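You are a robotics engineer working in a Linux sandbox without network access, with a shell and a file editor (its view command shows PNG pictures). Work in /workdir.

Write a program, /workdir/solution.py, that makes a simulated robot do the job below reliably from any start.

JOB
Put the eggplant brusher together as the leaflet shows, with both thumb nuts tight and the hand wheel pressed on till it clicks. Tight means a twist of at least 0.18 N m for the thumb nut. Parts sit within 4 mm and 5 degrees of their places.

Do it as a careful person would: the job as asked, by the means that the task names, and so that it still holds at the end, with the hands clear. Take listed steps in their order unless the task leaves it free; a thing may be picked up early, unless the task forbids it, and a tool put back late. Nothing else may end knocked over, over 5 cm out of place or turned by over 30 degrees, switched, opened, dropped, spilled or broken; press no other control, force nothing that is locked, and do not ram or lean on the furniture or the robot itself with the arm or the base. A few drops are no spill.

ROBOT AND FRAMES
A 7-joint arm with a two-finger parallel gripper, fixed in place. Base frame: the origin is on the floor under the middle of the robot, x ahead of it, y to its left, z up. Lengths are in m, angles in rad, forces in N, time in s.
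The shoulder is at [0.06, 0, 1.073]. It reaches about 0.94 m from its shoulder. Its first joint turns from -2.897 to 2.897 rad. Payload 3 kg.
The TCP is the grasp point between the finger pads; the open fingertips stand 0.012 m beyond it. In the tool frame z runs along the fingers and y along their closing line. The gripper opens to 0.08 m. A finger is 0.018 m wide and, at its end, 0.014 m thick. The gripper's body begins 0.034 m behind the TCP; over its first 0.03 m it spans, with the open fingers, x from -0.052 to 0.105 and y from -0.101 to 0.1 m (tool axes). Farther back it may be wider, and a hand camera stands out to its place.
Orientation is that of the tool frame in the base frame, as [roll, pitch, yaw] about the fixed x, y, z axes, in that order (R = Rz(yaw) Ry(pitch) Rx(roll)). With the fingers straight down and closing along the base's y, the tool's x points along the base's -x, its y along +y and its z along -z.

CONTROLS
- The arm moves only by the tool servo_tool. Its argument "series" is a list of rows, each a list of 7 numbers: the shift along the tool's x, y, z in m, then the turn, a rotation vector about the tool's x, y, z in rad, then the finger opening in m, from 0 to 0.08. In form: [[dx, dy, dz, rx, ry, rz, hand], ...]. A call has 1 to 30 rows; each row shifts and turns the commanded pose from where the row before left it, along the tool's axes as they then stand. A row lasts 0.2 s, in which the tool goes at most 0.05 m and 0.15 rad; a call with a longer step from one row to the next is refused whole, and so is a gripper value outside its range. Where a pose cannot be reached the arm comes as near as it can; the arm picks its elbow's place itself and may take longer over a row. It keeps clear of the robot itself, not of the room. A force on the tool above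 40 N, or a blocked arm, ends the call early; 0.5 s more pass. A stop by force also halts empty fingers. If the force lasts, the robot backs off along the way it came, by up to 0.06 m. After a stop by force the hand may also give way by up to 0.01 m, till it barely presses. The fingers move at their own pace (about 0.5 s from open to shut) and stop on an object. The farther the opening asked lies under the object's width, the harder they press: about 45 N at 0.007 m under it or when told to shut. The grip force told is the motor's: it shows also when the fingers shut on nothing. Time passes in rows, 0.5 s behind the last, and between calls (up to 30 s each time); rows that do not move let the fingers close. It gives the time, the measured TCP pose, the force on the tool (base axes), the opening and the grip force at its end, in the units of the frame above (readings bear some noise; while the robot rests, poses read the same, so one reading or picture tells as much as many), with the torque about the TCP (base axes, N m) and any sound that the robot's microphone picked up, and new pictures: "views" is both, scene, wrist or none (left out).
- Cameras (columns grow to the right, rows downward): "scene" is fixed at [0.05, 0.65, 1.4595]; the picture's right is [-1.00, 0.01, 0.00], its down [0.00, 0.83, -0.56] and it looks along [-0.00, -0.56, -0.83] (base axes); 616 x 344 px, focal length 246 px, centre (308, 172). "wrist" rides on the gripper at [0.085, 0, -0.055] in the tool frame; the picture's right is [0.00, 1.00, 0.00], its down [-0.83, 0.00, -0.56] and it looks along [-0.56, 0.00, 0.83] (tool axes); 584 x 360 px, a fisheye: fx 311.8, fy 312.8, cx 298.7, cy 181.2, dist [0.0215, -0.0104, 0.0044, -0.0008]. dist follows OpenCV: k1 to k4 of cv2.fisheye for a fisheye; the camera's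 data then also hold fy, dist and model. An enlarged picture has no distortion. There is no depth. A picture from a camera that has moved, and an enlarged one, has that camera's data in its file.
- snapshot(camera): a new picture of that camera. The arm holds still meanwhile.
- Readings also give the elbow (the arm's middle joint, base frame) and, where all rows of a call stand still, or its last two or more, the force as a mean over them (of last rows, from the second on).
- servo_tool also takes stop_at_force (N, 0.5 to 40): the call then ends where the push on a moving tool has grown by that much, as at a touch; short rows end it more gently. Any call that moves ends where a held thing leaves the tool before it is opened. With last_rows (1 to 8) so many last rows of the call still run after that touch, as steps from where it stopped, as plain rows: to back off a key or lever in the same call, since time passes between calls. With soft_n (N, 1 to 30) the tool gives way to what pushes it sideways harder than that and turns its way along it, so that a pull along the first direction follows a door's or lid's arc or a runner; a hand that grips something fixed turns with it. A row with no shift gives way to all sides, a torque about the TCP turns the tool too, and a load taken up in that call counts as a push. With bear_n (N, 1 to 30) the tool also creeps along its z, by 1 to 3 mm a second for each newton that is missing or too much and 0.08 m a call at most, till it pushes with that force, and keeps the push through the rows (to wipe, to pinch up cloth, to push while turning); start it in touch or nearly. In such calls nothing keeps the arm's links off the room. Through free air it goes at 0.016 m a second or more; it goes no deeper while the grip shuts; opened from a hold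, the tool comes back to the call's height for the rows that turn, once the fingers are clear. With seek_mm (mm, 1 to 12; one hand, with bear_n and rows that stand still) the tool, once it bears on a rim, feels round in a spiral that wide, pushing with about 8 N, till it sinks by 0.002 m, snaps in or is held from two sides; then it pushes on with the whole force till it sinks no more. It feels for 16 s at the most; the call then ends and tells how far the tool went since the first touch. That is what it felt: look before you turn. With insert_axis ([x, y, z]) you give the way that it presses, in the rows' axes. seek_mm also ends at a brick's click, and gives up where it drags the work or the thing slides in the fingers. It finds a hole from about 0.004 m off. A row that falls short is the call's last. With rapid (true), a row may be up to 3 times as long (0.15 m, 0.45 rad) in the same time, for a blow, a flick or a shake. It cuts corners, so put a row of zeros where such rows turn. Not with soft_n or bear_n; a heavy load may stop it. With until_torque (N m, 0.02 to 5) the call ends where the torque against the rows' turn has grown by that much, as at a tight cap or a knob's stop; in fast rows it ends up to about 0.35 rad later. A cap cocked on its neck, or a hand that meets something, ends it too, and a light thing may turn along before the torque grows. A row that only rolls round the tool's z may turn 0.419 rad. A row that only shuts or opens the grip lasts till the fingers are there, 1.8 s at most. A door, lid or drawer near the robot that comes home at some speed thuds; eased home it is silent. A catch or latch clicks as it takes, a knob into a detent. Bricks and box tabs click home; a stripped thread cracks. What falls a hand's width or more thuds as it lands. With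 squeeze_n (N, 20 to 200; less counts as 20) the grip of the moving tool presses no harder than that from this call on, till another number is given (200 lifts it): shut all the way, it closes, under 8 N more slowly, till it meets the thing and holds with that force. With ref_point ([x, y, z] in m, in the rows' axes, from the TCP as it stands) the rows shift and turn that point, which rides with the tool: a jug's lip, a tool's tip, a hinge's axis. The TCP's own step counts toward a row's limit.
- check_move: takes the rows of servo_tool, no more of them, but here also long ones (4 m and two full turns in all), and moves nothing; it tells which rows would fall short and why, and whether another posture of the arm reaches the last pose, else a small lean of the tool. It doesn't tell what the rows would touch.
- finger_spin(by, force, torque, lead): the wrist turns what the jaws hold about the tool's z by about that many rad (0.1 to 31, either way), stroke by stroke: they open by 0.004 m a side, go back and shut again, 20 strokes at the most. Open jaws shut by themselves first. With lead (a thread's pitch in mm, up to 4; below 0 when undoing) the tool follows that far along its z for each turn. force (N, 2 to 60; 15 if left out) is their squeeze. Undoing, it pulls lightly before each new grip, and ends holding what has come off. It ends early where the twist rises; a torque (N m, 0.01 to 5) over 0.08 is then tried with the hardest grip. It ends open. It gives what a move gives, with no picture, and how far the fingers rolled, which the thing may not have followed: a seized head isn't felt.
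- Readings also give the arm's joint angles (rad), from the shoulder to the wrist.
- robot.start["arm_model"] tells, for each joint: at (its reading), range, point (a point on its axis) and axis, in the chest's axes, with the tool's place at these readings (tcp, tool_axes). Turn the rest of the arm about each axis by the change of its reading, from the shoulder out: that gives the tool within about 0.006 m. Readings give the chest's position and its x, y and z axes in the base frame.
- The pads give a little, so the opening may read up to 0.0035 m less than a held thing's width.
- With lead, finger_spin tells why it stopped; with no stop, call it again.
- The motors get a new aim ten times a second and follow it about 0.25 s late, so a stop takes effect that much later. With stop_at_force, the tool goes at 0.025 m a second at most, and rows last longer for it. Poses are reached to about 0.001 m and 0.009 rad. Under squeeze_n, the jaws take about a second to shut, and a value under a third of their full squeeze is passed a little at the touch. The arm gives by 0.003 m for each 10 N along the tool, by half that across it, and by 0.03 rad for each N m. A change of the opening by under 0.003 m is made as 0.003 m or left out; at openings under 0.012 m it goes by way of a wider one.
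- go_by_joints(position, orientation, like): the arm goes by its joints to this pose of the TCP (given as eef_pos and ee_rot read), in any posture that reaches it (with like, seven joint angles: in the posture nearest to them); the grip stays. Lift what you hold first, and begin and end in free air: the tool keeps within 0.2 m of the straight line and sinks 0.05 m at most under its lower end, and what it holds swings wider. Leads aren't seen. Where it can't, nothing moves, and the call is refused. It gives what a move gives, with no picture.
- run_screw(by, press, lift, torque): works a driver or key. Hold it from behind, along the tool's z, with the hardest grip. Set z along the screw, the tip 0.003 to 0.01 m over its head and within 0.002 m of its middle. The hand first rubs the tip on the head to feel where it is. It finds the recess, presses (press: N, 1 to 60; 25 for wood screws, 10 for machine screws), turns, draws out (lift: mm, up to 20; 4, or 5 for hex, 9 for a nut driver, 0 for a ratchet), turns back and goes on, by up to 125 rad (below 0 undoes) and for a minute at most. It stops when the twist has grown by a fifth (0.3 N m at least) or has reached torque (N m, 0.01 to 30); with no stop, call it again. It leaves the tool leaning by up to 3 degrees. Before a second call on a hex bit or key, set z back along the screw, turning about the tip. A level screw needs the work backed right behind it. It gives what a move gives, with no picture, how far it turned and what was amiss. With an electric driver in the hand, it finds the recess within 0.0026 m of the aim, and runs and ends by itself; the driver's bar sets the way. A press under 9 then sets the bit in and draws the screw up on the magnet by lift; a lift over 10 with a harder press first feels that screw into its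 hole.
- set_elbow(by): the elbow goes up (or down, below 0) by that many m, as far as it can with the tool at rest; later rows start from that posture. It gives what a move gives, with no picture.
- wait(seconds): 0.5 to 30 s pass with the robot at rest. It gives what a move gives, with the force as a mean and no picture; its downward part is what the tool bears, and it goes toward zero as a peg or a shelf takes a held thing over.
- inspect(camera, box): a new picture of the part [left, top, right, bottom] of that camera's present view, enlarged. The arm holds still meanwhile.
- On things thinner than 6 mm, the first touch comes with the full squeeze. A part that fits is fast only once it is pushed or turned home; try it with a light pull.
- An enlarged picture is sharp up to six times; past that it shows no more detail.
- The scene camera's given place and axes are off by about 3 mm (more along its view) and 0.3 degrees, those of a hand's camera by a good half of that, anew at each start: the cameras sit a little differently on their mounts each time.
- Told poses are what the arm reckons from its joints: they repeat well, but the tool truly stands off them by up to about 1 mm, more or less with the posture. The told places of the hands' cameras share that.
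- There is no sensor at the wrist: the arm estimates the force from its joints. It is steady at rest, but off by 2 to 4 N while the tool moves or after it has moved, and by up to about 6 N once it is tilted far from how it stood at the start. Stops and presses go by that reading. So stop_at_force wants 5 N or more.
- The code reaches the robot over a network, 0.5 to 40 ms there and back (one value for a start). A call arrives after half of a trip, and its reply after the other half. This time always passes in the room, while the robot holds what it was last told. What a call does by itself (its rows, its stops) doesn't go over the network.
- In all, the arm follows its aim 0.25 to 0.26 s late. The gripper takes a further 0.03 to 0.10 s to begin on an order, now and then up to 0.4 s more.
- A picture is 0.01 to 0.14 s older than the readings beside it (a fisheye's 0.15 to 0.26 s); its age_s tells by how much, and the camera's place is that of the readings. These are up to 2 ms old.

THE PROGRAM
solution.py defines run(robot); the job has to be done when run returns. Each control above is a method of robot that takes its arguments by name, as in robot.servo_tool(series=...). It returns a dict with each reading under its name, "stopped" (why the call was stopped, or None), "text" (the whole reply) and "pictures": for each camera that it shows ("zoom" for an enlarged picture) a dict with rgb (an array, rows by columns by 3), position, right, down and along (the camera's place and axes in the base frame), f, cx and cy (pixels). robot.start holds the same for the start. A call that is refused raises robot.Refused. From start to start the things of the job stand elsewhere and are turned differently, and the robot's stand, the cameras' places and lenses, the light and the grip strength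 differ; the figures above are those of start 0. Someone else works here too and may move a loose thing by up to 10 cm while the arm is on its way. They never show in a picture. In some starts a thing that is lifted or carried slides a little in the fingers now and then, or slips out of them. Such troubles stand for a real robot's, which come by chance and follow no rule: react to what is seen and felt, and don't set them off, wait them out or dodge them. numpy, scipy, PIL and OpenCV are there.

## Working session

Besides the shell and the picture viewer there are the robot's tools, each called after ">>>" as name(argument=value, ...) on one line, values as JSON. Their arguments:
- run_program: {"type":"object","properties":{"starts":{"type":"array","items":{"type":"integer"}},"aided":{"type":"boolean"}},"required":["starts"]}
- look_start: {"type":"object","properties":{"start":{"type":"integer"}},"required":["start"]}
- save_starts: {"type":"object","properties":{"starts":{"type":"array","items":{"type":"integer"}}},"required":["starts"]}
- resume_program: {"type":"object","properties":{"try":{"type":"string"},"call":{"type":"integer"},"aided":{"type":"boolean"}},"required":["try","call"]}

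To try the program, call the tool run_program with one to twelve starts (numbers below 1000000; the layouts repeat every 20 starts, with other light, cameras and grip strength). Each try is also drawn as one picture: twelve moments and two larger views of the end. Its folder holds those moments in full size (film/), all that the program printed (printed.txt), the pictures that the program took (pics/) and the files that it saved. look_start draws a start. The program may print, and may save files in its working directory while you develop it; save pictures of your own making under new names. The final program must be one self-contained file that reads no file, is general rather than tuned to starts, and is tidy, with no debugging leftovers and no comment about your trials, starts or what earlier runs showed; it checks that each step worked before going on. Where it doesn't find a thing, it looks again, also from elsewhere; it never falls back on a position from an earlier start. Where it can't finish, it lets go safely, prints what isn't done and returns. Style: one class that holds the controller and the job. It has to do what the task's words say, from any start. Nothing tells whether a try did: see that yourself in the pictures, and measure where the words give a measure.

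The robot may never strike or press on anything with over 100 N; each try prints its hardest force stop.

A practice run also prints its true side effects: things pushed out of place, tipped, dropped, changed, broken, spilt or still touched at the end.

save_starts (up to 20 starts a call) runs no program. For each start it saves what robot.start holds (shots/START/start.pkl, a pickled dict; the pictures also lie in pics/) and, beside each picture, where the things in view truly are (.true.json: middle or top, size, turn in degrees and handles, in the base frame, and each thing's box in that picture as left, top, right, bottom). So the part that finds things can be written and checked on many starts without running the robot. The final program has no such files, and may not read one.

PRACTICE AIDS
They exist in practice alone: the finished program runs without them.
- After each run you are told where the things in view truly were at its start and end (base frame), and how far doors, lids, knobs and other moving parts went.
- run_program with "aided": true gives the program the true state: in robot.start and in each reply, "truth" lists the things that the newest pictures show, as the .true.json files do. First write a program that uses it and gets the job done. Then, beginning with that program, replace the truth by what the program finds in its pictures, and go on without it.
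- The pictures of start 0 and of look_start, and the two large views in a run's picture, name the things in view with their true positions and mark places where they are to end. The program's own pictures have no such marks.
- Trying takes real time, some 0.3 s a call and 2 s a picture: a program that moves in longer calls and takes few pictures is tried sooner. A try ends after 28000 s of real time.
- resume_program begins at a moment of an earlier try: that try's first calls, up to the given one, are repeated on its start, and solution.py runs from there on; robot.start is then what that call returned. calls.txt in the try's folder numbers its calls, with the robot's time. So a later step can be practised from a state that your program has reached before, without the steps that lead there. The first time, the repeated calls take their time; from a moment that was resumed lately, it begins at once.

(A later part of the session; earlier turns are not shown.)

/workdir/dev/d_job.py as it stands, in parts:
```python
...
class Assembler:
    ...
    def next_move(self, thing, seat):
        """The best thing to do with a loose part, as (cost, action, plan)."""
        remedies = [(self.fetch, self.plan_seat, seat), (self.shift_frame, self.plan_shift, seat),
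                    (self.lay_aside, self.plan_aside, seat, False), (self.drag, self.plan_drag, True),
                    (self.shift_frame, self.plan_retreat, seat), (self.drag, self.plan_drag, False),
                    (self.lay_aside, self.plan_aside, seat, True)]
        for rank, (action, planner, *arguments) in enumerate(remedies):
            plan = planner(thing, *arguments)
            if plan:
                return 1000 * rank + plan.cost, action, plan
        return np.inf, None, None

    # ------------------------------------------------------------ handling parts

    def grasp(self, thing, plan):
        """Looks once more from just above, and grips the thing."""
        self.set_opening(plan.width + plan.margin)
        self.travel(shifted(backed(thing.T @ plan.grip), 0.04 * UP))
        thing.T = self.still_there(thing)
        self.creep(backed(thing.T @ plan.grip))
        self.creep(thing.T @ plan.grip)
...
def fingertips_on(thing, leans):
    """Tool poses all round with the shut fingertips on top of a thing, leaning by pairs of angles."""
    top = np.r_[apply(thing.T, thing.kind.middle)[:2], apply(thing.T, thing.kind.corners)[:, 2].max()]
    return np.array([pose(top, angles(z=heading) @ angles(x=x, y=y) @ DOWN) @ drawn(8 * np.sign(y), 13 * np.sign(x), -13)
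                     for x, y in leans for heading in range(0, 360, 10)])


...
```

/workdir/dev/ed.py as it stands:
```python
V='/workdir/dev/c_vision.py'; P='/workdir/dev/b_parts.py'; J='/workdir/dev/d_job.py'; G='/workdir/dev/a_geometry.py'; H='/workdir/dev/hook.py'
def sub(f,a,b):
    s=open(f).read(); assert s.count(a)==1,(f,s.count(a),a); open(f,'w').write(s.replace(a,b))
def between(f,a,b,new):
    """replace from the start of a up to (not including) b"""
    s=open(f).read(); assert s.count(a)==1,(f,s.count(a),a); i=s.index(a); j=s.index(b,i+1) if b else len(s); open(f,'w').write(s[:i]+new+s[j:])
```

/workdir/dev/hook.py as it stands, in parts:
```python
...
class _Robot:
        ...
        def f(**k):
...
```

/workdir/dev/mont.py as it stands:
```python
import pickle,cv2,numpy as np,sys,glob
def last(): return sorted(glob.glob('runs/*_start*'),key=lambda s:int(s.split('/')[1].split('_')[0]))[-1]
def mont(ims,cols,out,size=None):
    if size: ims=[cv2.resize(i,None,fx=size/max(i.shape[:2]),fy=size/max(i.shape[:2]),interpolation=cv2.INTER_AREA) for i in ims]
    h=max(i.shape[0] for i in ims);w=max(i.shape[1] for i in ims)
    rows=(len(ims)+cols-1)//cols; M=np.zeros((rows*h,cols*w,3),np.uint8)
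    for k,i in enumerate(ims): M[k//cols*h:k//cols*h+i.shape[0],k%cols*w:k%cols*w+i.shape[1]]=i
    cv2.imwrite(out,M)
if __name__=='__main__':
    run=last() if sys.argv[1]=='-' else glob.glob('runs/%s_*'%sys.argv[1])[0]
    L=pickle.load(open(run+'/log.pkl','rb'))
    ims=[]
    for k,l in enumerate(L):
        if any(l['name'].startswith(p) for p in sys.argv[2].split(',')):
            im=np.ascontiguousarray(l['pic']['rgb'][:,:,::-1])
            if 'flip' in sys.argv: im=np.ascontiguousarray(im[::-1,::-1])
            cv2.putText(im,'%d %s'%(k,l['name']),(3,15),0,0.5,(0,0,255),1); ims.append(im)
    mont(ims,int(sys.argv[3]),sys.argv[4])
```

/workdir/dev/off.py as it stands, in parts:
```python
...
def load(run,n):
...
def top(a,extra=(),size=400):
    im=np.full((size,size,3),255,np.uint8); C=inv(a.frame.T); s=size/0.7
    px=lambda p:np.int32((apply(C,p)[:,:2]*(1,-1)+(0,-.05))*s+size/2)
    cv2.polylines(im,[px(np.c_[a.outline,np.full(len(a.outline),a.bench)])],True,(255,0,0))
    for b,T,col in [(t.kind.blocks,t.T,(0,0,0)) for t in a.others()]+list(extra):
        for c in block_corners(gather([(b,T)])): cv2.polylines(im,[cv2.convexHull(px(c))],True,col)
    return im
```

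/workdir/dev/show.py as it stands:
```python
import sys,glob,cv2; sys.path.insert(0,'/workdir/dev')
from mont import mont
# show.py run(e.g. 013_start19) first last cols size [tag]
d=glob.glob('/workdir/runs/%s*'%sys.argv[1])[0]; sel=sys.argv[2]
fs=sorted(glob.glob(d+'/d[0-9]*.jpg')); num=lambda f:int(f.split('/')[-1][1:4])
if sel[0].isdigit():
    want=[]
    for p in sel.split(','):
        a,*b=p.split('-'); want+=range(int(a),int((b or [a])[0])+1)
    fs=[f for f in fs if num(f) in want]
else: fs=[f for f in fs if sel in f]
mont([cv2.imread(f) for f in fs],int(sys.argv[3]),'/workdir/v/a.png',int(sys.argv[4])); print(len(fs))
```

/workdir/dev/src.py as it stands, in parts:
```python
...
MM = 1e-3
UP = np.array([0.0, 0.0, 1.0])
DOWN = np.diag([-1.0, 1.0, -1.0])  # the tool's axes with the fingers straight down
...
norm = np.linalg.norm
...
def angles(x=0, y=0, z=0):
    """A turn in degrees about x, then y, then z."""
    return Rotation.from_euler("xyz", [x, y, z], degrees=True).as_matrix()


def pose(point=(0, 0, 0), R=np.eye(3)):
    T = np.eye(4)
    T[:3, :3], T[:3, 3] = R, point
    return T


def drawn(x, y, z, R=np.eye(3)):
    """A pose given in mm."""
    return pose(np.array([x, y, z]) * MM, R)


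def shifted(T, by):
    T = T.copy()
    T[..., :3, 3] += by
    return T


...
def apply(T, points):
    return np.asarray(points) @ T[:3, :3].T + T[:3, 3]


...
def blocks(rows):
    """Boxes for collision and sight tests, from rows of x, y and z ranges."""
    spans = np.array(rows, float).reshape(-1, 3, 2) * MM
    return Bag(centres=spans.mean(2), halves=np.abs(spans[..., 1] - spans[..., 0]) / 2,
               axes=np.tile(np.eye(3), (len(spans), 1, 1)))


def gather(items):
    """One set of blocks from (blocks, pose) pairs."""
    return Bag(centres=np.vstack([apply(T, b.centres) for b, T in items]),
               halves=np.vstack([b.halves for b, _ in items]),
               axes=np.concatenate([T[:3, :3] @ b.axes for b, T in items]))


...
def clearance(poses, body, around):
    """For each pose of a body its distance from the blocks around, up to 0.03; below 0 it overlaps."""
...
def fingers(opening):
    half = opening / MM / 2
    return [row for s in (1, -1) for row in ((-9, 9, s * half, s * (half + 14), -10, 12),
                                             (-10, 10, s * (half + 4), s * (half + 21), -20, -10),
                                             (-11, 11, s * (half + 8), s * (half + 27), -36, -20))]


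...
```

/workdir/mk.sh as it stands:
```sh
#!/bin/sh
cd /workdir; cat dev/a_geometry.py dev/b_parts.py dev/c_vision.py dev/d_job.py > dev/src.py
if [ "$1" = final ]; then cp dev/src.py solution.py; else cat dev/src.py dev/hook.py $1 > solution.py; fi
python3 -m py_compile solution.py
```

```bash
cd /workdir && sed -n '/splash guard try 0/,$p' runs/039_start301/log.txt | cut -c1-220; ls runs/039_start301 | grep -v '^d[0-3]' | tr '\n' ' '
```

```text
--- splash guard try 0 at #383
locate #383-390 1.1s guard tilt 0.0 z 7.6 err [0.6 0.8 0.5] d89
plan_seat #390-390 1.3s guard none
plan_pull #390-390 0.4s leeway 14.0 at [-87.  61.  70.] move [5.8 -28.2 0.0 | -0.0 0.0 13.2]
  still_there #393-395 0.1s [-0.1 -1.0 -0.4 | 0.0 0.1 0.1]q0.91 f0.45 seen 0.37 d90
locate #402-410 2.8s frame tilt 0.1 z -0.1 err [-0.2  0.5  0.3] d92
shift_frame #390-410 3.0s [671.8 410.5 740.3 | 0.0 0.1 -38.8]
locate #410-417 1.0s guard tilt 0.0 z 7.7 err [0.5 1.  0.6] d94
plan_seat #417-417 0.8s guard cost 0 lean 0/0 at [-35.   0.  72.] margin 12.0/8.0
  still_there #420-422 0.1s [-0.4 0.3 -0.1 | -0.0 -0.1 0.1]q0.97 f0.78 seen 0.80 d95
  check_hold #425-427 0.2s REF gap 4.9 [0.7 -0.1 -0.5 | -0.0 -0.5 -0.1] q0.90 d96
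pick #417-428 0.4s 
   #429 servo_tool STOP stopped in row 7: the held thing left the tool; the commanded pose is now the measured one
  P: the guard slipped out of the fingers
recover #429-429 0.0s 
--- splash guard try 1 at #429
survey #429-445 11.5s fra:1 gua:1 boa:8 pac:1 pac:1 d101
locate #445-452 1.4s guard tilt 35.0 z 8.4 err [0.1 0.6 0.6] d103
plan_seat #452-452 0.4s guard none
plan_aside #452-452 0.0s guard none
plan_pull #452-452 4.8s leeway -0.2 at [-87.  61.  70.] move [-17.1 9.4 -0.0 | -0.0 0.0 1.4]
plan_aside #452-452 0.0s guard none
  P: the guard can't be brought to lie so that it can be taken
recover #452-452 0.0s 
--- splash guard try 2 at #452
locate #452-459 1.1s guard tilt 35.4 z 8.3 err [0.1 0.4 0.4] d105
plan_seat #459-459 0.4s guard none
plan_aside #459-459 0.0s guard none
plan_pull #459-459 6.0s leeway -23.9 at [-87.  61.  70.] move [-21.6 19.6 -0.0 | 0.0 -0.0 -2.5]
plan_aside #459-459 0.0s guard none
  P: the guard can't be brought to lie so that it can be taken
recover #459-459 0.0s 
--- splash guard try 3 at #459
locate #459-466 1.2s guard tilt 35.3 z 8.4 err [0.1 0.5 0.5] d107
plan_seat #466-466 0.4s guard none
plan_aside #466-466 0.0s guard none
plan_pull #466-466 13.6s leeway 3.8 at [-87.  61.  70.] move [-7.6 -27.0 0.0 | -0.0 0.0 17.5]
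  still_there #469-471 0.2s [-0.4 -0.6 -0.6 | -0.0 0.2 -0.1]q0.84 f0.80 seen 0.58 d108
locate #478-486 2.2s frame tilt 0.1 z 0.3 err [0.4 0.8 0.7] d110
shift_frame #466-486 2.4s [647.3 395.9 740.7 | 0.0 0.1 -21.2]
locate #486-493 0.9s guard tilt 40.7 z 8.7 err [0.6 1.5 0.3] d112
plan_seat #493-493 0.3s guard none
plan_aside #493-493 0.0s guard none
plan_pull #493-493 2.1s leeway 2.5 at [-87.  61.  70.] move [-23.0 -17.0 -0.0 | -0.0 0.0 17.9]
  still_there #496-498 0.1s [-0.3 -1.0 -0.5 | -0.0 0.2 -0.0]q0.84 f0.71 seen 0.52 d113
  remeasure #513-513 0.1s DENIED guard f0.12 q0.19 seen 0.88
  remeasure #523-523 0.1s DENIED board f0.16 q0.13 seen 1.91
survey #513-523 3.1s fra:1 gua:3 boa:8 pac:1 pac:1 d116
locate #505-523 5.9s frame tilt 0.1 z 0.3 err [0.4 0.7 0.7] d119
shift_frame #493-523 6.1s [621.4 386.7 740.7 | 0.1 0.0 -3.3]
locate #523-530 1.5s guard tilt 90.0 z 11.4 err [ 0.3  0.6 -0.2] d121
plan_seat #530-530 0.0s guard none
plan_aside #530-530 0.0s guard none
plan_drag #530-530 0.2s way [ 16. -12.   0.] lean 0 cost 460
  still_there #533-535 0.1s [-0.0 -0.2 0.4 | 0.0 0.3 -0.0]q0.72 f0.93 seen 0.95 d122
drag #530-541 0.2s 
locate #541-548 1.5s guard tilt 94.6 z 9.6 err [ 0.   0.5 -0.4] d124
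plan_seat #548-548 0.0s guard none
plan_aside #548-548 0.0s guard none
plan_drag #548-548 0.1s way [20. -4.  0.] lean 0 cost 490
  still_there #551-553 0.1s [-0.8 0.0 -0.0 | 0.1 0.6 -0.1]q0.74 f0.95 seen 0.93 d125
drag #548-559 0.2s 
locate #559-566 2.5s guard tilt 90.0 z 2.4 err [0.1 0.8 0.8] d127
plan_seat #566-566 0.0s guard none
plan_aside #566-566 0.0s guard none
plan_aside #566-566 0.0s guard none
  P: the guard can't be brought to lie so that it can be taken
recover #566-566 0.0s 
--- splash guard try 4 at #566
locate #566-573 1.2s guard tilt 90.0 z 3.8 err [-0.1 -0.5  2.1] d129
plan_seat #573-573 0.0s guard none
plan_aside #573-573 0.0s guard none
plan_aside #573-573 0.0s guard none
  P: the guard can't be brought to lie so that it can be taken
recover #573-573 0.0s 
--- splash guard try 5 at #573
locate #573-580 1.7s guard tilt 90.0 z 2.4 err [-0.7  0.6  0.8] d131
plan_seat #580-580 0.0s guard none
plan_aside #580-580 0.0s guard none
plan_aside #580-580 0.0s guard none
  P: the guard can't be brought to lie so that it can be taken
  P: Not done: splash guard
calls 580 cpu 130
calls.txt film film.png log.txt pics printed.txt solution.py state_104.pkl state_143.pkl state_182.pkl state_221.pkl state_260.pkl state_301.pkl state_343.pkl state_383.pkl state_39.pkl state_429.pkl state_452.pkl state_459.pkl state_566.pkl state_573.pkl views.pkl 
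```

```bash
cd /workdir && python3 dev/show.py 039_start301 95,96,102,103,111,112,120,121,126,127 4 400 && cp v/a.png v/b.png && python3 dev/show.py 039_start295 44-52 3 420
```

```text
10
9
```

View /workdir/v/b.png

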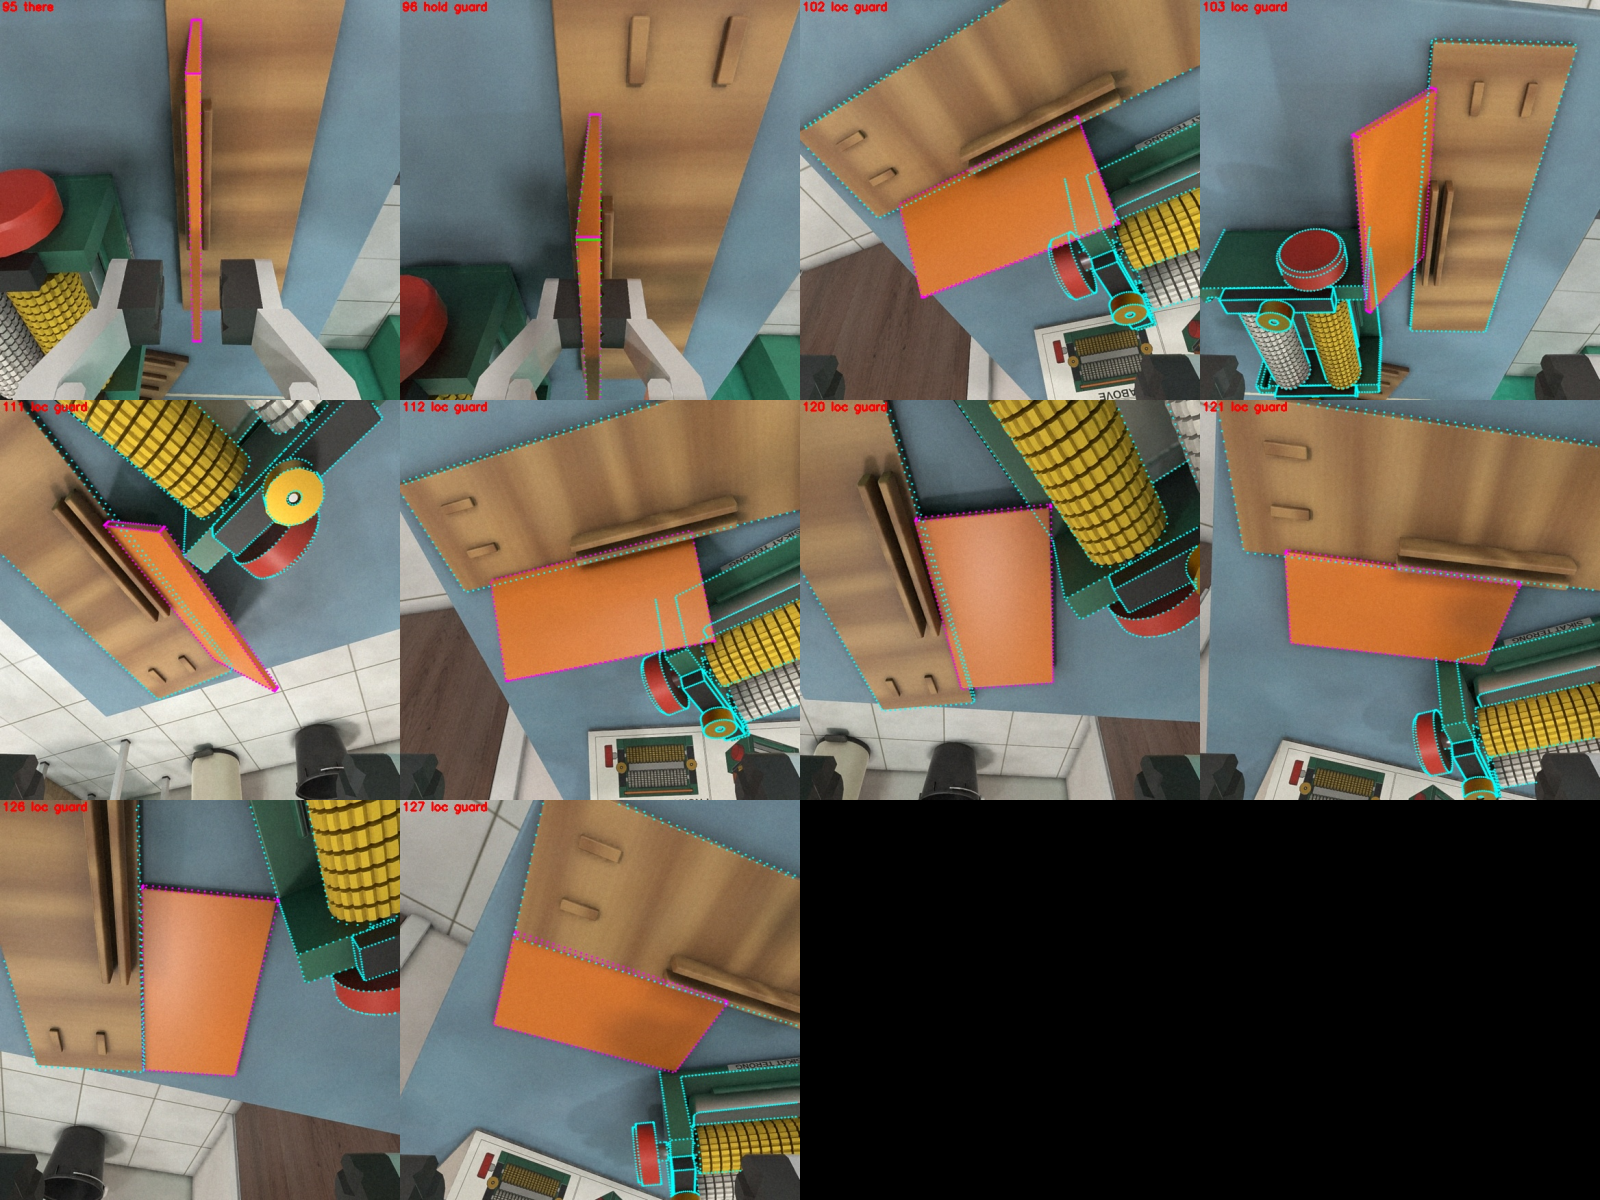

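View /workdir/v/a.png

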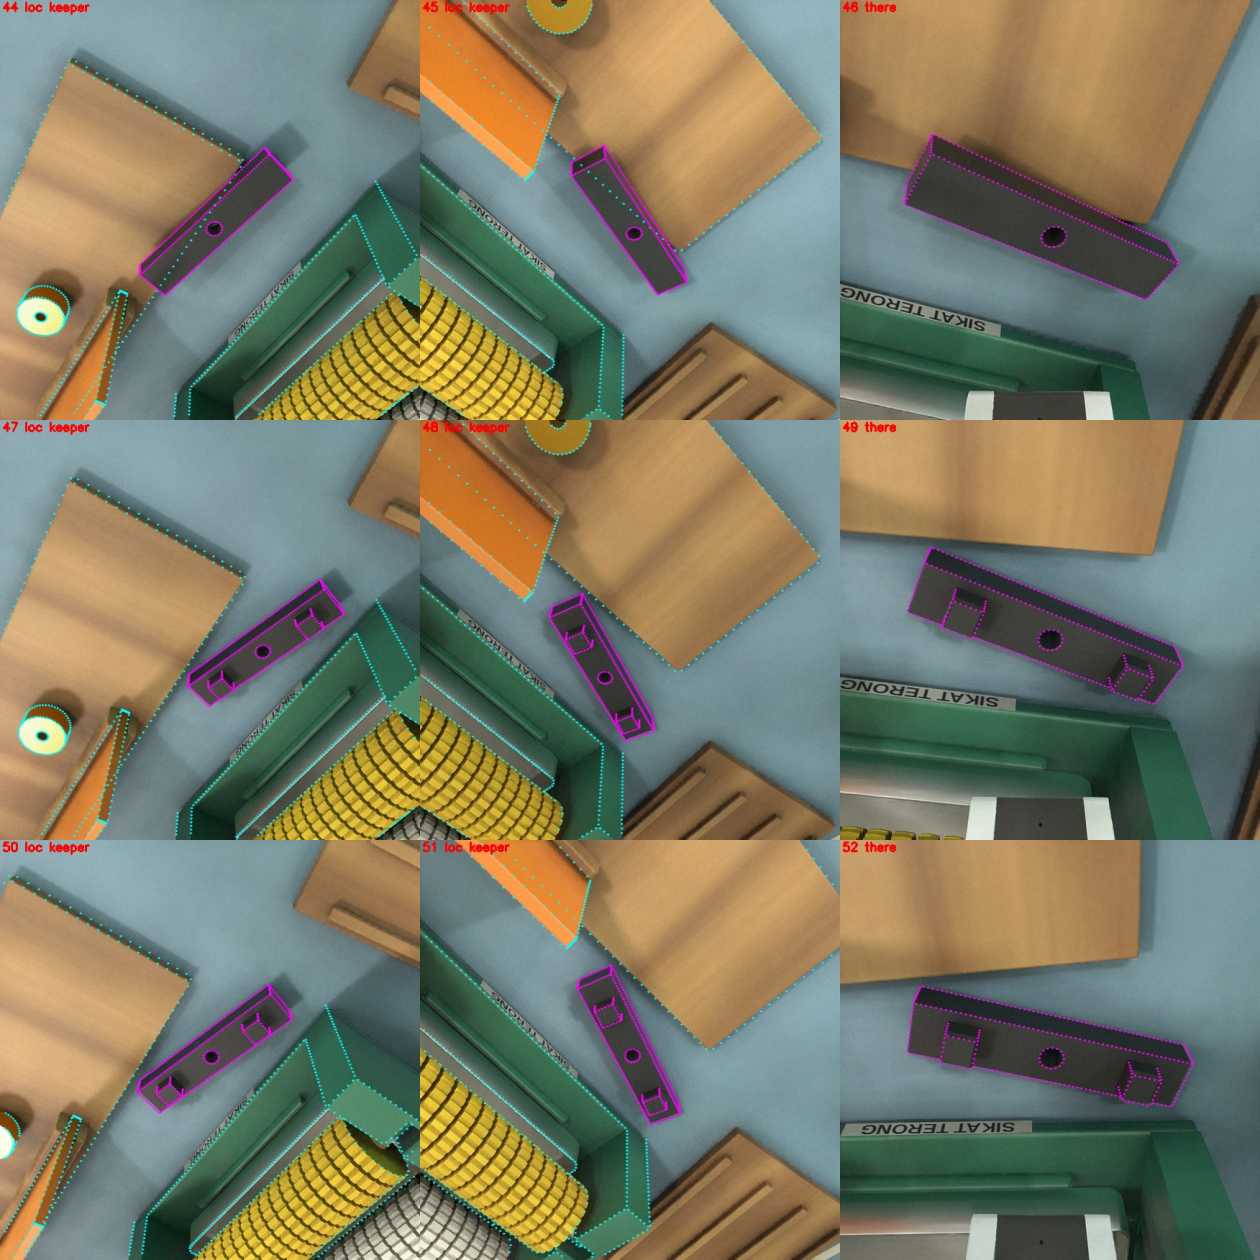

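```bash
cd /workdir && sed -n 30,171p dev/a_geometry.py; grep -h -B3 "left the tool\|slipped out" runs/0[2-3]*/log.txt | grep "left the tool\|slipped" | cut -c1-70 | sort | uniq -c | sort -rn | head -30
```

```text
def angles(x=0, y=0, z=0):
    """A turn in degrees about x, then y, then z."""
    return Rotation.from_euler("xyz", [x, y, z], degrees=True).as_matrix()


def pose(point=(0, 0, 0), R=np.eye(3)):
    T = np.eye(4)
    T[:3, :3], T[:3, 3] = R, point
    return T


def drawn(x, y, z, R=np.eye(3)):
    """A pose given in mm."""
    return pose(np.array([x, y, z]) * MM, R)


def shifted(T, by):
    T = T.copy()
    T[..., :3, 3] += by
    return T


def blend(A, B, share):
    """The pose at a share of the straight way from one pose to another."""
    swing = turn_vector(A[:3, :3].T @ B[:3, :3]) * np.clip(share, 0, 1)
    return pose(A[:3, 3] + share * (B[:3, 3] - A[:3, 3]), A[:3, :3] @ turn(swing))


def apply(T, points):
    return np.asarray(points) @ T[:3, :3].T + T[:3, 3]


def unit(v):
    return v / np.maximum(norm(v, axis=-1, keepdims=True), 1e-12)


def lean(T):
    """By how many degrees the fingers of a tool pose are off plumb."""
    return np.degrees(np.arccos(np.clip(-T[..., 2, 2], -1, 1)))


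def hull(points):
    return cv2.convexHull(np.float32(points[:, :2]))[:, 0]


def within(outline, points, margin):
    """Which points lie inside a convex outline, seen from above, by more than a margin."""
    sides = unit(np.roll(outline, -1, 0) - outline)
    inward = np.c_[-sides[:, 1], sides[:, 0]]
    return (points[..., :2] @ inward.T - (outline * inward).sum(1)).min(-1) > margin


def prism(outline, z0, z1, R=np.eye(3)):
    """A convex solid; each edge holds its two ends and the normals of its two faces."""
    n = len(outline)
    low, high = (np.c_[np.array(outline, float), np.full(n, z)] * MM @ R.T for z in (z0, z1))
    following = np.roll(np.arange(n), -1)
    up = np.tile(R[:, 2], (n, 1))
    side = unit(np.cross(low[following] - low, up))
    normals = np.vstack([side, -up[:1], up[:1]])
    edges = np.concatenate([np.stack([low, low[following], side, -up], 1),
                            np.stack([high, high[following], side, up], 1),
                            np.stack([low[following], high[following], side, side[following]], 1)])
    return Bag(corners=np.vstack([low, high]), normals=normals, edges=edges,
               offsets=(normals * np.vstack([low, low[:1], high[:1]])).sum(1))


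def box(x0, x1, y0, y1, z0, z1):
    (x0, x1), (y0, y1) = sorted((x0, x1)), sorted((y0, y1))
    return prism([(x0, y0), (x1, y0), (x1, y1), (x0, y1)], z0, z1)


def cylinder(radius, z0, z1, R=np.eye(3), centre=(0, 0), sides=24):
    a = np.arange(sides) * 2 * np.pi / sides
    return prism(np.c_[np.cos(a), np.sin(a)] * radius + centre, z0, z1, R)


def hole(radius, z, facing, R=np.eye(3)):
    """The edges of a hole's rim in a face that looks along +z or -z."""
    edges = cylinder(radius, z - 1, z, R, sides=16).edges[16:32]
    edges[:, 2], edges[:, 3] = 0, R[:, 2] * facing
    return edges


def blocks(rows):
    """Boxes for collision and sight tests, from rows of x, y and z ranges."""
    spans = np.array(rows, float).reshape(-1, 3, 2) * MM
    return Bag(centres=spans.mean(2), halves=np.abs(spans[..., 1] - spans[..., 0]) / 2,
               axes=np.tile(np.eye(3), (len(spans), 1, 1)))


def gather(items):
    """One set of blocks from (blocks, pose) pairs."""
    return Bag(centres=np.vstack([apply(T, b.centres) for b, T in items]),
               halves=np.vstack([b.halves for b, _ in items]),
               axes=np.concatenate([T[:3, :3] @ b.axes for b, T in items]))


def block_corners(b):
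    signs = np.array(list(product((-1, 1), repeat=3)))
    return b.centres[:, None] + (signs * b.halves[:, None]) @ b.axes.transpose(0, 2, 1)


def clearance(poses, body, around):
    """For each pose of a body its distance from the blocks around, up to 0.03; below 0 it overlaps."""
    R = np.einsum("nji,mjk->nmki", poses[:, :3, :3], around.axes)
    offset = np.einsum("nji,nmj->nmi", poses[:, :3, :3], around.centres - poses[:, None, :3, 3])
    between = offset[:, :, None] - body.centres
    spread = np.abs(R)
    gaps = np.maximum(
        (np.abs(between) - body.halves - np.einsum("nmki,mk->nmi", spread, around.halves)[:, :, None]).max(3),
        (np.abs(between @ R.swapaxes(2, 3)) - body.halves @ spread.swapaxes(2, 3) - around.halves[:, None]).max(3))
    n, m, k = np.nonzero(gaps < 0.01)
    edgewise = unit(np.cross(np.eye(3)[None, :, None], R[n, m][:, None]).reshape(-1, 9, 3))
    more = (np.abs(edgewise @ between[n, m, k][..., None]) - np.abs(edgewise) @ body.halves[k][..., None]
            - np.abs(edgewise @ R[n, m].swapaxes(1, 2)) @ around.halves[m][..., None])[..., 0]
    gaps[n, m, k] = np.maximum(gaps[n, m, k], np.where(norm(edgewise, axis=2) > 0.5, more, -1).max(1))
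    return np.minimum(gaps.min((1, 2)), 0.03)


def behind_blocks(around, points, eye):
    """Which points the blocks hide from the eye."""
    start = np.einsum("nmi,mij->nmj", points[:, None] - around.centres, around.axes)
    way = np.einsum("ni,mij->nmj", eye - points, around.axes)
    way[np.abs(way) < 1e-9] = 1e-9
    slack = np.sign(way) * np.maximum(around.halves - 0.3 * MM, 0.1 * MM)
    enter, leave = ((-slack - start) / way).max(2), ((slack - start) / way).min(2)
    return (np.minimum(leave, 0.95) > np.maximum(enter, 0.005)).any(1)


def behind_solids(solids, points, eye):
    """Which points the convex solids hide from the eye."""
    hidden = np.zeros(len(points), bool)
    for solid in solids:
        way = (eye - points) @ solid.normals.T
        way[np.abs(way) < 1e-9] = 1e-9
        t = (solid.offsets - 0.15 * MM - points @ solid.normals.T) / way
        hidden |= np.where(way > 0, t, 1).min(1) > np.maximum(np.where(way < 0, t, 0).max(1), 0)
    return hidden

      5   P: the pan slipped out of the fingers
      5   P: the nut slipped out of the fingers
      2 insert #53-54 SETBACK the pan slipped out of the fingers
      2    #54 go_by_joints STOP the held thing left the tool; the commanded p
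      1 set_down #320-321 SETBACK the nut slipped out of the fingers
      1 set_down #269-270 SETBACK the keeper slipped out of the fingers
      1 pick #53-64 SETBACK the pan slipped out of the fingers
      1 pick #319-330 SETBACK the nut slipped out of the fingers
      1 pick #305-316 SETBACK the nut slipped out of the fingers
      1 <run_path>.Setback: the pan slipped out of the fingers
      1   P: the keeper slipped out of the fingers
      1   P: the guard slipped out of the fingers
      1    #97 servo_tool STOP stopped in row 9: the held thing left the tool;
      1    #54 servo_tool STOP stopped in row 13: the held thing left the tool
      1    #429 servo_tool STOP stopped in row 7: the held thing left the tool
      1    #42 servo_tool STOP stopped in row 5: the held thing left the tool;
      1    #407 servo_tool STOP stopped in row 4: the held thing left the tool
      1    #330 servo_tool STOP stopped in row 7: the held thing left the tool
      1    #321 servo_tool STOP stopped in row 29: the held thing left the too
      1    #316 servo_tool STOP stopped in row 6: the held thing left the tool
      1    #270 servo_tool STOP stopped in row 6: the held thing left the tool
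      1    #249 servo_tool STOP stopped in row 13: the held thing left the too
      1     raise Setback(f"the {thing.name} slipped out of the fingers")
```

```bash
cd /workdir && cat dev/hook.py | cut -c1-260; cat rs.sh; for r in runs/039*; do echo "$r $(grep -c 'P: ' $r/log.txt) $(grep 'P: ' $r/log.txt | grep -v 'is in place\|is assembled' | sort | uniq -c | tr '\n' ';' | cut -c1-250)"; done
```

```text
# ======== development hook ========
import time as _time, pickle as _pickle, traceback as _tb, os as _os
_LOG=open('log.txt','w'); _N=[0]; _T0=_time.process_time(); _VIEWS=[]; _TRUTH={}
_NAME={'frame':'brusher frame','guard':'splash guard','wheel':'hand wheel','pan':'dirt pan','keeper':'bearing keeper','nut':'thumb nut','board':'fittings board','packet':'seed packet'}
def _log(*a): _LOG.write(" ".join(map(str,a))+"\n"); _LOG.flush()
def _fmt(T): return '[%s | %s]'%(' '.join('%.1f'%v for v in T[:3,3]*1000),' '.join('%.1f'%v for v in np.degrees(turn_vector(T[:3,:3]))))
def _draw(view,items,tag):
    im=np.ascontiguousarray(view.rgb[:,:,::-1]).copy()
    for kind,T,col in items:
        for u in project(view,apply(T,kind.points[visible_edges(view,kind,T,[])])): cv2.circle(im,(int(u[0]*16),int(u[1]*16)),14,col,-1,cv2.LINE_AA,4)
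    _N[0]+=1; cv2.putText(im,'%d %s'%(_N[0],tag),(3,15),0,0.55,(0,0,255),2); cv2.imwrite('d%03d_%s.jpg'%(_N[0],tag.replace(' ','_')),im)
def _err(t):
    c=apply(t.T,t.kind.middle); tr=[x for x in _TRUTH.get(_NAME.get(t.name,t.name),[])]
    if not tr: return ''
    x=min(tr,key=lambda x:norm(c-x['centre'])); return 'err %s'%np.round((c-x['centre'])*1000,1)
class _Robot:
    def __init__(s,r): s.r=r; s.start=r.start; s.Refused=r.Refused; s.n=0
    def __getattr__(s,name):
        def f(**k):
            s.n+=1
            try: rep=getattr(s.r,name)(**k)
            except s.r.Refused as e: _log('   #%d %s REFUSED %s'%(s.n,name,e)); raise
            if rep.get('truth'):
                d={}
                for t in rep['truth']:
                    if 'size' in t: d.setdefault(t['name'],[]).append(t)
                _TRUTH.update(d)
            if rep.get('stopped') and 'as much as was asked' not in rep['stopped']: _log('   #%d %s STOP %s'%(s.n,name,rep['stopped']))
            extra=[l for l in rep.get('text','').split('\n') if l.split(':')[0] not in('clock','eef_pos','ee_rot','force','ft_torque','finger_gap','finger_force','joint angles','elbow','chest position','chest axes',"joints allow a turn about the tool's z of",'
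            if name=='finger_spin': extra+=['j %s z %.4f gap %.1f'%(np.round(rep['joint angles'],2),rep['eef_pos'][2],rep['finger_gap']*1000)]+[l for l in rep['text'].split('\n') if l.startswith('joints allow')]
            if extra and name not in('inspect','snapshot'): _log('   #%d %s: %s'%(s.n,name,' / '.join(extra)[:400]))
            return rep
        return f
_LAST=[]
def print(*a): _log('  P:',*a)
_oldso=Assembler.set_opening
def _so(s,o):
    n=s.robot.n; _oldso(s,o)
    if s.robot.n>n+1: _log('   #%d SLOW GRIP to %.1f: gap %.1f force %.0f'%(s.robot.n,o*1000,s.state['finger_gap']*1000,s.state['finger_force']))
Assembler.set_opening=_so
def _wrap(name,after=None,before=None,quiet=False):
    old=getattr(Assembler,name)
    def new(self,*a,**k):
        t=_time.process_time(); n=self.robot.n; b=before(self,*a) if before else None
        if not quiet and name not in('plan_seat','plan_aside','plan_drag','plan_pull'): _LAST[:]=[]
        try: r=old(self,*a,**k)
        except Setback as e:
            _log('%s #%d-%d SETBACK %s'%(name,n,self.robot.n,e))
            if after and name in('locate','survey','confirm','still_there'): after(self,None,b,*a)
            raise
        x=after(self,r,b,*a) if after else ''
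        if x is not None: _log(('  ' if quiet else '')+'%s #%d-%d %.1fs'%(name,n,self.robot.n,_time.process_time()-t),x)
        return r
    setattr(Assembler,name,new)
def _drawall(s,t,tag):
    for v in _LAST: _draw(v,[(x.kind,x.T,(255,0,255) if x is t or t is None else (255,255,0)) for x in s.others() if x.name not in('leaflet','roller rest') and (t is None or x is t or not x.seat)],tag)
def _after_locate(s,r,b,t):
    _drawall(s,t,'loc '+t.name)
    return '%s tilt %.1f z %.1f %s d%d'%(t.name,np.degrees(np.arccos(min(t.T[2,2],1))),(t.T[2,3]-s.bench)*1000,_err(t),_N[0]) if t.T is not None else ''
def _after_survey(s,r,b,*a):
    _drawall(s,None,'survey')
    return ' '.join('%s:%s'%(t.name[:3],'?' if t.T is None else '%.0f'%norm(np.array(_err(t)[5:-1].split() or [0],float))) for t in s.things if not t.seat)+' d%d'%_N[0]
def _after_plan(s,p,b,t,*a):
    if t is s.held and p: return None
    return t.name+(' none' if not p else ' cost %.0f lean %.0f/%.0f at %s margin %.1f/%.1f'%(p.cost,lean(t.T@p.grip),lean(p.goal@p.grip),np.round(p.grip[:3,3]*1000),p.margin*1000,p.release*1000))
_FITS=[]
_oldfit=fit_edges
def fit_edges(*a,**k):
    r=_oldfit(*a,**k); _FITS.append(r); del _FITS[:-12]; return r
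def _after_hold(s,r,b,*a):
    P=s.tool; T=P@b; now=P@s.hold.seen; d=inv(P)@now@inv(T)@P
    _draw(_LAST[-1],[(s.held.kind,T,(0,255,0)),(s.held.kind,now,(255,0,255))],'hold '+s.held.name)
    return '%s gap %.1f %s q%.2f d%d'%('REF' if a else 'SLID' if norm(d[:3,3])>.0012 or norm(turn_vector(d[:3,:3]))>.03 else 'firm',s.state['finger_gap']*1000,_fmt(d),r,_N[0])
_FIT=[None]
def _after_rem(s,fit,b,t,views,spread):
    _FIT[0]=fit
    if fit.denied: return 'DENIED %s f%.2f q%.2f seen %.2f'%(t.name,fit.filled,fit.quality,fit.seen)
def _fs(): f=_FIT[0]; return 'q%.2f f%.2f seen %.2f d%d'%(f.quality,f.filled,f.seen,_N[0])
def _after_frame(s,r,b,*a):
    _draw(_LAST[-1],[(s.frame.kind,s.frame.T,(255,0,255))],'frame'); return _fmt(inv(b)@s.frame.T)+_fs()
def _after_there(s,r,b,t):
    _draw(_LAST[-1],[(t.kind,_FIT[0].T,(255,0,255))],'there'); return _fmt(inv(t.T)@_FIT[0].T)+_fs()
def _after_confirm(s,r,b,t,seat,home):
    if s.frame.T is None: return ''
    _drawall(s,t,'confirm '+t.name); x='%s %s %s'%(seat.name,_fmt(inv(s.frame.T@home)@_FIT[0].T),_fs())
    if not t.seat: _log('   '+x)
    return x
for _n,_f in dict(find_frame=None,calibrate=lambda s,r,b:'bench %.4f mount %s %s'%(s.bench,_fmt(s.mount),_err(s.frame)),survey=_after_survey,locate=_after_locate,plan_seat=_after_plan,plan_aside=_after_plan,plan_drag=lambda s,r,b,*a:r and 'way %s lean %.0f cos
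    if hasattr(Assembler,_n): _wrap(_n,_f)
_wrap('check_hold',_after_hold,lambda s,*a:s.hold.seen,True); _wrap('sight_frame',_after_frame,lambda s,*a:s.frame.T,True); _wrap('still_there',_after_there,None,True); _wrap('remeasure',_after_rem,None,True)
_oldpic=Assembler.picture
def _pic(s,*a):
    v=_oldpic(s,*a)
    if v:
        _LAST.append(v)
        if KEEP: _VIEWS.append(dict(n=s.robot.n,T=v.T,told=v.told,f=v.f,centre=v.centre,rgb=v.rgb,near=v.near,tool=s.tool,gains=s.gains,held=s.held and (s.held.name,s.hold.T),things=[(t.name,t.T) for t in s.others()],load=[t.name for t in s.things if t.seat],o
    return v
Assembler.picture=_pic
_oldfp=Assembler.fit_part
def _fp(s,seat):
    if KEEP and not s.held:
        d={k:getattr(s,k) for k in('mount','bench','outline','station','centre','area','gains','camera','arm','chest','shoulder','lens','aim','opening')}
        d['things']=[(t.T,t.seat and t.seat.name,t.home,t.dropped) for t in s.things]; d['leaflet']=s.leaflet.T; d['fixtures']=[f.T for f in s.fixtures]; d['n']=s.robot.n
        _pickle.dump(d,open('state_%d.pkl'%s.robot.n,'wb'))
    _log('--- %s try %d at #%d'%(seat.name,s.tries,s.robot.n))
    if not any(t.seat is seat for t in s.things): return _oldfp(s,seat)
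Assembler.fit_part=_fp
def _resume(robot,path):
    d=_pickle.load(open(path,'rb')); robot.start=dict(robot.start); robot.start.setdefault('arm_model',d['arm']); robot.start['pictures']={'wrist':d['lens']}; robot.start.setdefault('chest position',d['chest'])
    a=Assembler(robot); robot.n=d.pop('n')
    for t,(T,seat,home,dropped) in zip(a.things,d.pop('things')):
        t.T,t.home,t.dropped=T,home,dropped; t.seat=next((x for x in SEATS if x.name==seat),None)
        if t.seat: a.frame.kind=joined(a.frame.kind,t.kind,home)
    a.leaflet.T=d.pop('leaflet'); a.fixtures=[Bag(name='roller rest',kind=ROLLER_REST,T=T) for T in d.pop('fixtures')]
    a.area=hull(np.vstack([apply(t.T,t.kind.corners) for t in a.things[:-2] if t.T is not None])); d.setdefault('station',a.frame.T); d.setdefault('centre',d['station'][:3,3]); vars(a).update(d); a.set_up=lambda:None; return a
RESUME=None
def run(robot):
    a=_resume(_Robot(robot),RESUME) if RESUME else Assembler(_Robot(robot))
    try: a.assemble()
    except Exception: _log(_tb.format_exc()); __import__('builtins').print(_tb.format_exc()[-200:])
    finally:
        _log('calls',a.robot.n,'cpu %.0f'%(_time.process_time()-_T0))
        if KEEP: _pickle.dump(_VIEWS,open('views.pkl','wb'))
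KEEP=True
#!/bin/sh
# rs.sh run call [extra]
cd /workdir; ./mk.sh $3; echo "
RESUME='$(ls -d /workdir/runs/$1* | head -1)/state_$2.pkl'" >> solution.py
runs/039_start283 10 
runs/039_start290 10 
runs/039_start291 10 
runs/039_start292 11       1   P: the nut is not where it was;
runs/039_start294 10 
runs/039_start295 11       1   P: Not done: left keeper, right thumb nut, left thumb nut, hand wheel, splash guard;      6   P: the keeper can't be brought to lie so that it can be taken;
runs/039_start297 10 
runs/039_start298 10 
runs/039_start299 10 
runs/039_start301 15       1   P: Not done: splash guard;      5   P: the guard can't be brought to lie so that it can be taken;      1   P: the guard slipped out of the fingers;
runs/039_start304 10 
runs/039_start305 10 
```

```bash
cd /workdir && export OMP_NUM_THREADS=1 && python3 - <<'E'
exec(open('dev/ed.py').read())
sub(J,"""    return np.array([pose(top, angles(z=heading) @ angles(x=x, y=y) @ DOWN) @ drawn(8 * np.sign(y), 13 * np.sign(x), -13)
                     for x, y in leans for heading in range(0, 360, 10)])
""","""    poses = np.array([pose(top, angles(z=heading) @ angles(x=x, y=y) @ DOWN) @ drawn(8 * np.sign(y), 13 * np.sign(x), -13)
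                      for x, y in leans for heading in range(0, 360, 10)])
    gaps = clearance(poses, blocks(fingers(0)), gather([(thing.kind.blocks, thing.T)]))
    return shifted(poses, np.minimum(MM - gaps, 0)[:, None] * UP)
""")
between(J,"        for rank, (action, planner, *arguments) in enumerate(remedies):","    # ------------------------------------------------------------ handling parts",'''        futile = sum(norm(apply(thing.T, thing.kind.middle) - place) < 0.005 for place in thing.trail) // 2
        moves = []
        for rank, (action, planner, *arguments) in enumerate(remedies):
            plan = planner(thing, *arguments)
            if plan:
                moves.append((1000 * rank + plan.cost, action, plan))
                if rank == 0 or len(moves) > futile:
                    return moves[-1]
        return moves[futile % len(moves)] if moves else (np.inf, None, None)

''')
sub(J,'"""The best thing to do with a loose part, as (cost, action, plan)."""','"""The best thing to do with a loose part, as (cost, action, plan); what twice failed to move it is passed over."""')
E
ls runs/039_start295/state*; grep -n "left keeper try 1" runs/039_start295/log.txt; ./rs.sh 039_start295 349; sed -n 1,446p dev/c_vision.py | grep -n "^def \|^[A-Z]* =" 
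```

```text
runs/039_start295/state_111.pkl
runs/039_start295/state_150.pkl
runs/039_start295/state_189.pkl
runs/039_start295/state_32.pkl
runs/039_start295/state_349.pkl
runs/039_start295/state_509.pkl
runs/039_start295/state_669.pkl
runs/039_start295/state_72.pkl
runs/039_start295/state_829.pkl
runs/039_start295/state_989.pkl
123:--- left keeper try 1 at #349
4:FOUND = 0.52  # the score from which a fit counts as the thing
5:SURE = 0.68  # and from which nothing else can pass for it
6:FREE = (15, 15, 15, 20, 20, 20)  # spreads of a fit: mm along, degrees about x, y, z
7:LOOSE = (8, 8, 6, 15, 15, 10)
8:LEVEL = (8, 8, 0.5, 0.1, 0.1, 5)
9:KNOWN = (2, 2, 1, 2, 2, 2)
10:STANDING = (2, 2, 0.1, 0.05, 0.05, 1)
13:def white_balance(rgb):
22:def colour_masks(rgb, gains):
50:def doubtful(view, colour):
55:def make_view(picture, gains, mount, near):
65:def project(view, points):
70:def on_level(view, pixels, height):
77:def in_picture(view, pixels, margin=0):
81:def pixels_per_m(view, point):
85:def has_colour(views, colour, points):
96:def paint(shape, outlines):
104:def outlines(view, kind, T):
108:def evidence(view, kind, others, floor):
121:def stamp(view, kind, T, scale):
132:def shrink(view, kind, others, level):
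143:def window(image, corner, shape):
148:def agreement(maps, kind, T):
163:def resting(kind, R, point, level):
169:def best_overlap(m, kind, R, point, level, radius):
182:def likely_poses(m, kind, point, level):
195:def favour(kind, T):
200:def attitude_gap(kind, A, B):
207:def visible_edges(view, kind, T, around):
218:def match_edges(view, kind, T, index, reach):
242:def fit_edges(views, kind, T, pivot, spread, around, reaches=(5, 3.5, 2.5, 1.5, 1, 0.6, 0.4), mount=None):
279:def unspun(kind, T, like):
287:def edge_tally(views, kind, T, around):
299:def has_room(kind, T, others):
305:def measure(views, maps, kind, T, others, spread):
314:def colour_patches(m, kind, level):
326:def jostle(views, maps, kind, best, others, merit):
340:def first_guesses(maps, kind, level, heights, wanted):
361:def detect(views, kind, others, level, spread, heights=(0,), guess=None, least=FOUND, thorough=False, avoid=(),
395:def follow_hold(view, kind, known, tool, around, doubt):
428:def bench_points(view, level):
434:def find_leaflet(views, centre, back):
```

>>> resume_program(try="039_start295", call=349, aided=true)

```text
start 295: the program ran to its end; ended at 2762 s after 1020 calls; force stops 0; side effects: none; picture: runs/040_start295/film.png
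truly, at the start (base frame, m): brusher frame middle [0.525, 0.411, 0.791], turned -49.0 degrees; dirt pan middle [0.69, 0.288, 0.751], turned -52.0 degrees; drive brush middle [0.338, 0.556, 0.769], turned -38.0 degrees; short brush middle [0.382, 0.502, 0.769], turned -38.0 degrees; bearing keeper middle [0.404, 0.351, 0.754], turned 29.0 degrees; bearing keeper middle [0.261, 0.414, 0.75], turned -138.0 degrees; splash guard middle [0.499, 0.231, 0.79], turned -45.0 degrees; thumb nut middle [0.606, 0.122, 0.749], turned -95.0 degrees; thumb nut middle [0.435, 0.244, 0.756], turned 169.0 degrees; hand wheel middle [0.551, 0.129, 0.775], turned -135.0 degrees; fittings board middle [0.462, 0.224, 0.752], turned -45.0 degrees; roller rest middle [0.355, 0.524, 0.747], turned -38.0 degrees
truly, at the end (base frame, m): brusher frame middle [0.568, 0.404, 0.791], turned -51.0 degrees; dirt pan middle [0.569, 0.404, 0.761], turned 129.0 degrees; drive brush middle [0.559, 0.371, 0.801], turned -141.0 degrees; short brush middle [0.589, 0.423, 0.801], turned 39.0 degrees; bearing keeper middle [0.523, 0.276, 0.75], turned -155.0 degrees; bearing keeper middle [0.623, 0.336, 0.817], turned 131.0 degrees; splash guard middle [0.499, 0.231, 0.79], turned -45.0 degrees; thumb nut middle [0.606, 0.122, 0.749], turned -95.0 degrees; thumb nut middle [0.435, 0.244, 0.756], turned 169.0 degrees; hand wheel middle [0.551, 0.129, 0.775], turned -135.0 degrees; fittings board middle [0.462, 0.224, 0.752], turned -45.0 degrees; roller rest middle [0.355, 0.523, 0.747], turned -38.0 degrees; brusher leaflet middle [0.757, 0.572, 0.873], turned -45.0 degrees
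truly, parts that move: brown mailer right inner wall turns from 90 (shut) to 0 (open) degrees: -0 at the start, -0 to -0 on the way, -0 at the end; brown mailer right wall top turns from 90 (shut) to 0 (open) degrees: -0 at the start, -0 to -0 on the way, -0 at the end; brown mailer right outer wall turns from 90 (shut) to 0 (open) degrees: -0 at the start, -0 to -0 on the way, -0 at the end
```

```bash
cd /workdir && grep -v "none$\|still_there" runs/040_start295/log.txt | cut -c1-130 | head -70; cat > /tmp/t.py <<'E'
exec(open('/workdir/dev/off.py').read())
ims=[]
for run,n in [('039_start295',189),('039_start295',349)]+[('040_start295',int(f.split('_')[-1][:-4])) for f in sorted(glob.glob('/workdir/runs/040*/state_*'))][-1:]:
    a=load(run,n); ims.append(top(a,size=560))
mont(ims,3,'/workdir/v/a.png',560)
E
python3 /tmp/t.py
```

```text
--- dirt pan try 0 at #349
  P: The dirt pan is in place.
--- drive brush try 0 at #349
  P: The drive brush is in place.
--- short brush try 0 at #349
  P: The short brush is in place.
--- right keeper try 0 at #349
  P: The right keeper is in place.
--- left keeper try 0 at #349
locate #349-356 2.4s keeper tilt 180.0 z 20.0 err [ 0.4 -0.1  0.5] d2
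plan_drag #356-356 0.5s way [ 13. -15.   0.] lean 0 cost 144
drag #356-367 0.2s 
locate #367-374 1.4s keeper tilt 180.0 z 19.9 err [0.4 0.1 0.5] d5
plan_drag #374-374 0.4s way [ 13. -15.   0.] lean 0 cost 144
drag #374-385 0.2s 
locate #385-392 2.1s keeper tilt 180.0 z 19.9 err [0.3 0.1 0.5] d8
plan_drag #392-392 0.8s way [-13.  15.   0.] lean 0 cost 244
drag #392-403 0.2s 
locate #403-410 2.1s keeper tilt 180.0 z 20.0 err [-0.1  0.6  0.5] d11
plan_drag #410-410 0.6s way [ 13. -15.   0.] lean 0 cost 244
drag #410-421 0.2s 
locate #421-428 1.9s keeper tilt 180.0 z 19.9 err [0.6 0.5 0.5] d14
plan_drag #428-428 0.6s way [ 13. -15.   0.] lean 0 cost 144
drag #428-439 0.2s 
locate #439-446 2.1s keeper tilt 180.0 z 19.9 err [0.7 0.2 0.5] d17
plan_pull #446-446 2.0s leeway 12.2 at [-87. -59.  70.] move [14.6 12.8 -0.0 | -0.0 -0.0 -1.6]
locate #458-466 2.7s frame tilt 0.0 z -0.1 err [0.5 0.5 0.5] d20
shift_frame #446-466 3.0s [540.5 409.5 740.5 | 0.0 0.0 -50.5]
locate #466-473 2.1s keeper tilt 180.0 z 19.9 err [ 0.8 -0.1  0.5] d22
plan_drag #473-473 1.1s way [ 13. -15.   0.] lean 0 cost 133
drag #473-484 0.2s 
locate #484-491 2.2s keeper tilt 180.0 z 19.9 err [0.1 0.4 0.5] d25
plan_drag #491-491 0.9s way [ 16. -12.   0.] lean 0 cost 137
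drag #491-502 0.2s 
locate #502-509 2.3s keeper tilt 180.0 z 20.0 err [-0.   0.6  0.5] d28
plan_drag #509-509 1.3s way [ 13. -15.   0.] lean 0 cost 162
drag #509-520 0.2s 
locate #520-527 2.1s keeper tilt 180.0 z 20.0 err [ 0.7 -0.3  0.5] d31
plan_pull #527-527 1.7s leeway 12.8 at [-87. -59.  70.] move [14.4 12.8 -0.0 | -0.0 -0.0 -1.7]
locate #539-547 2.7s frame tilt 0.0 z -0.1 err [13.4 -0.4  0.5] d34
shift_frame #527-547 3.0s [553.4 408.6 740.5 | 0.0 0.0 -52.2]
  P: the keeper can't be brought to lie so that it can be taken
recover #547-547 0.0s 
--- left keeper try 1 at #547
locate #547-554 2.1s keeper tilt 180.0 z 19.8 err [ 0.9 -0.2  0.4] d36
plan_drag #554-554 2.0s way [113. -82.   0.] lean 12 cost 85
drag #554-565 0.2s 
locate #565-572 2.4s keeper tilt 180.0 z 19.8 err [0.3 0.6 0.4] d39
plan_drag #572-572 2.1s way [113. -82.   0.] lean 4 cost 73
drag #572-581 0.2s 
locate #581-588 2.0s keeper tilt 180.0 z 19.8 err [0.4 0.5 0.3] d42
plan_drag #588-588 2.0s way [113. -82.   0.] lean 4 cost 72
drag #588-597 0.2s 
locate #597-604 2.1s keeper tilt 180.0 z 19.8 err [0.5 0.6 0.4] d45
plan_drag #604-604 1.9s way [113. -82.   0.] lean 4 cost 71
drag #604-613 0.2s 
locate #613-620 2.3s keeper tilt 180.0 z 19.8 err [0.2 0.8 0.3] d48
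plan_drag #620-620 2.0s way [113. -82.   0.] lean 4 cost 72
drag #620-629 0.2s 
locate #629-636 2.1s keeper tilt 180.0 z 19.8 err [0.3 0.8 0.3] d51
plan_drag #636-636 1.9s way [113. -82.   0.] lean 4 cost 71
drag #636-645 0.2s 
locate #645-652 2.1s keeper tilt 180.0 z 19.8 err [0.4 0.7 0.4] d54
plan_drag #652-652 1.9s way [113. -82.   0.] lean 4 cost 73
drag #652-661 0.2s 
locate #661-668 2.1s keeper tilt 180.0 z 19.9 err [0.4 1.  0.4] d57
plan_drag #668-668 2.0s way [113. -82.   0.] lean 4 cost 70
drag #668-677 0.2s 
locate #677-684 2.1s keeper tilt 180.0 z 19.8 err [0.1 0.3 0.3] d60
plan_drag #684-684 2.0s way [113. -82.   0.] lean 12 cost 69
```

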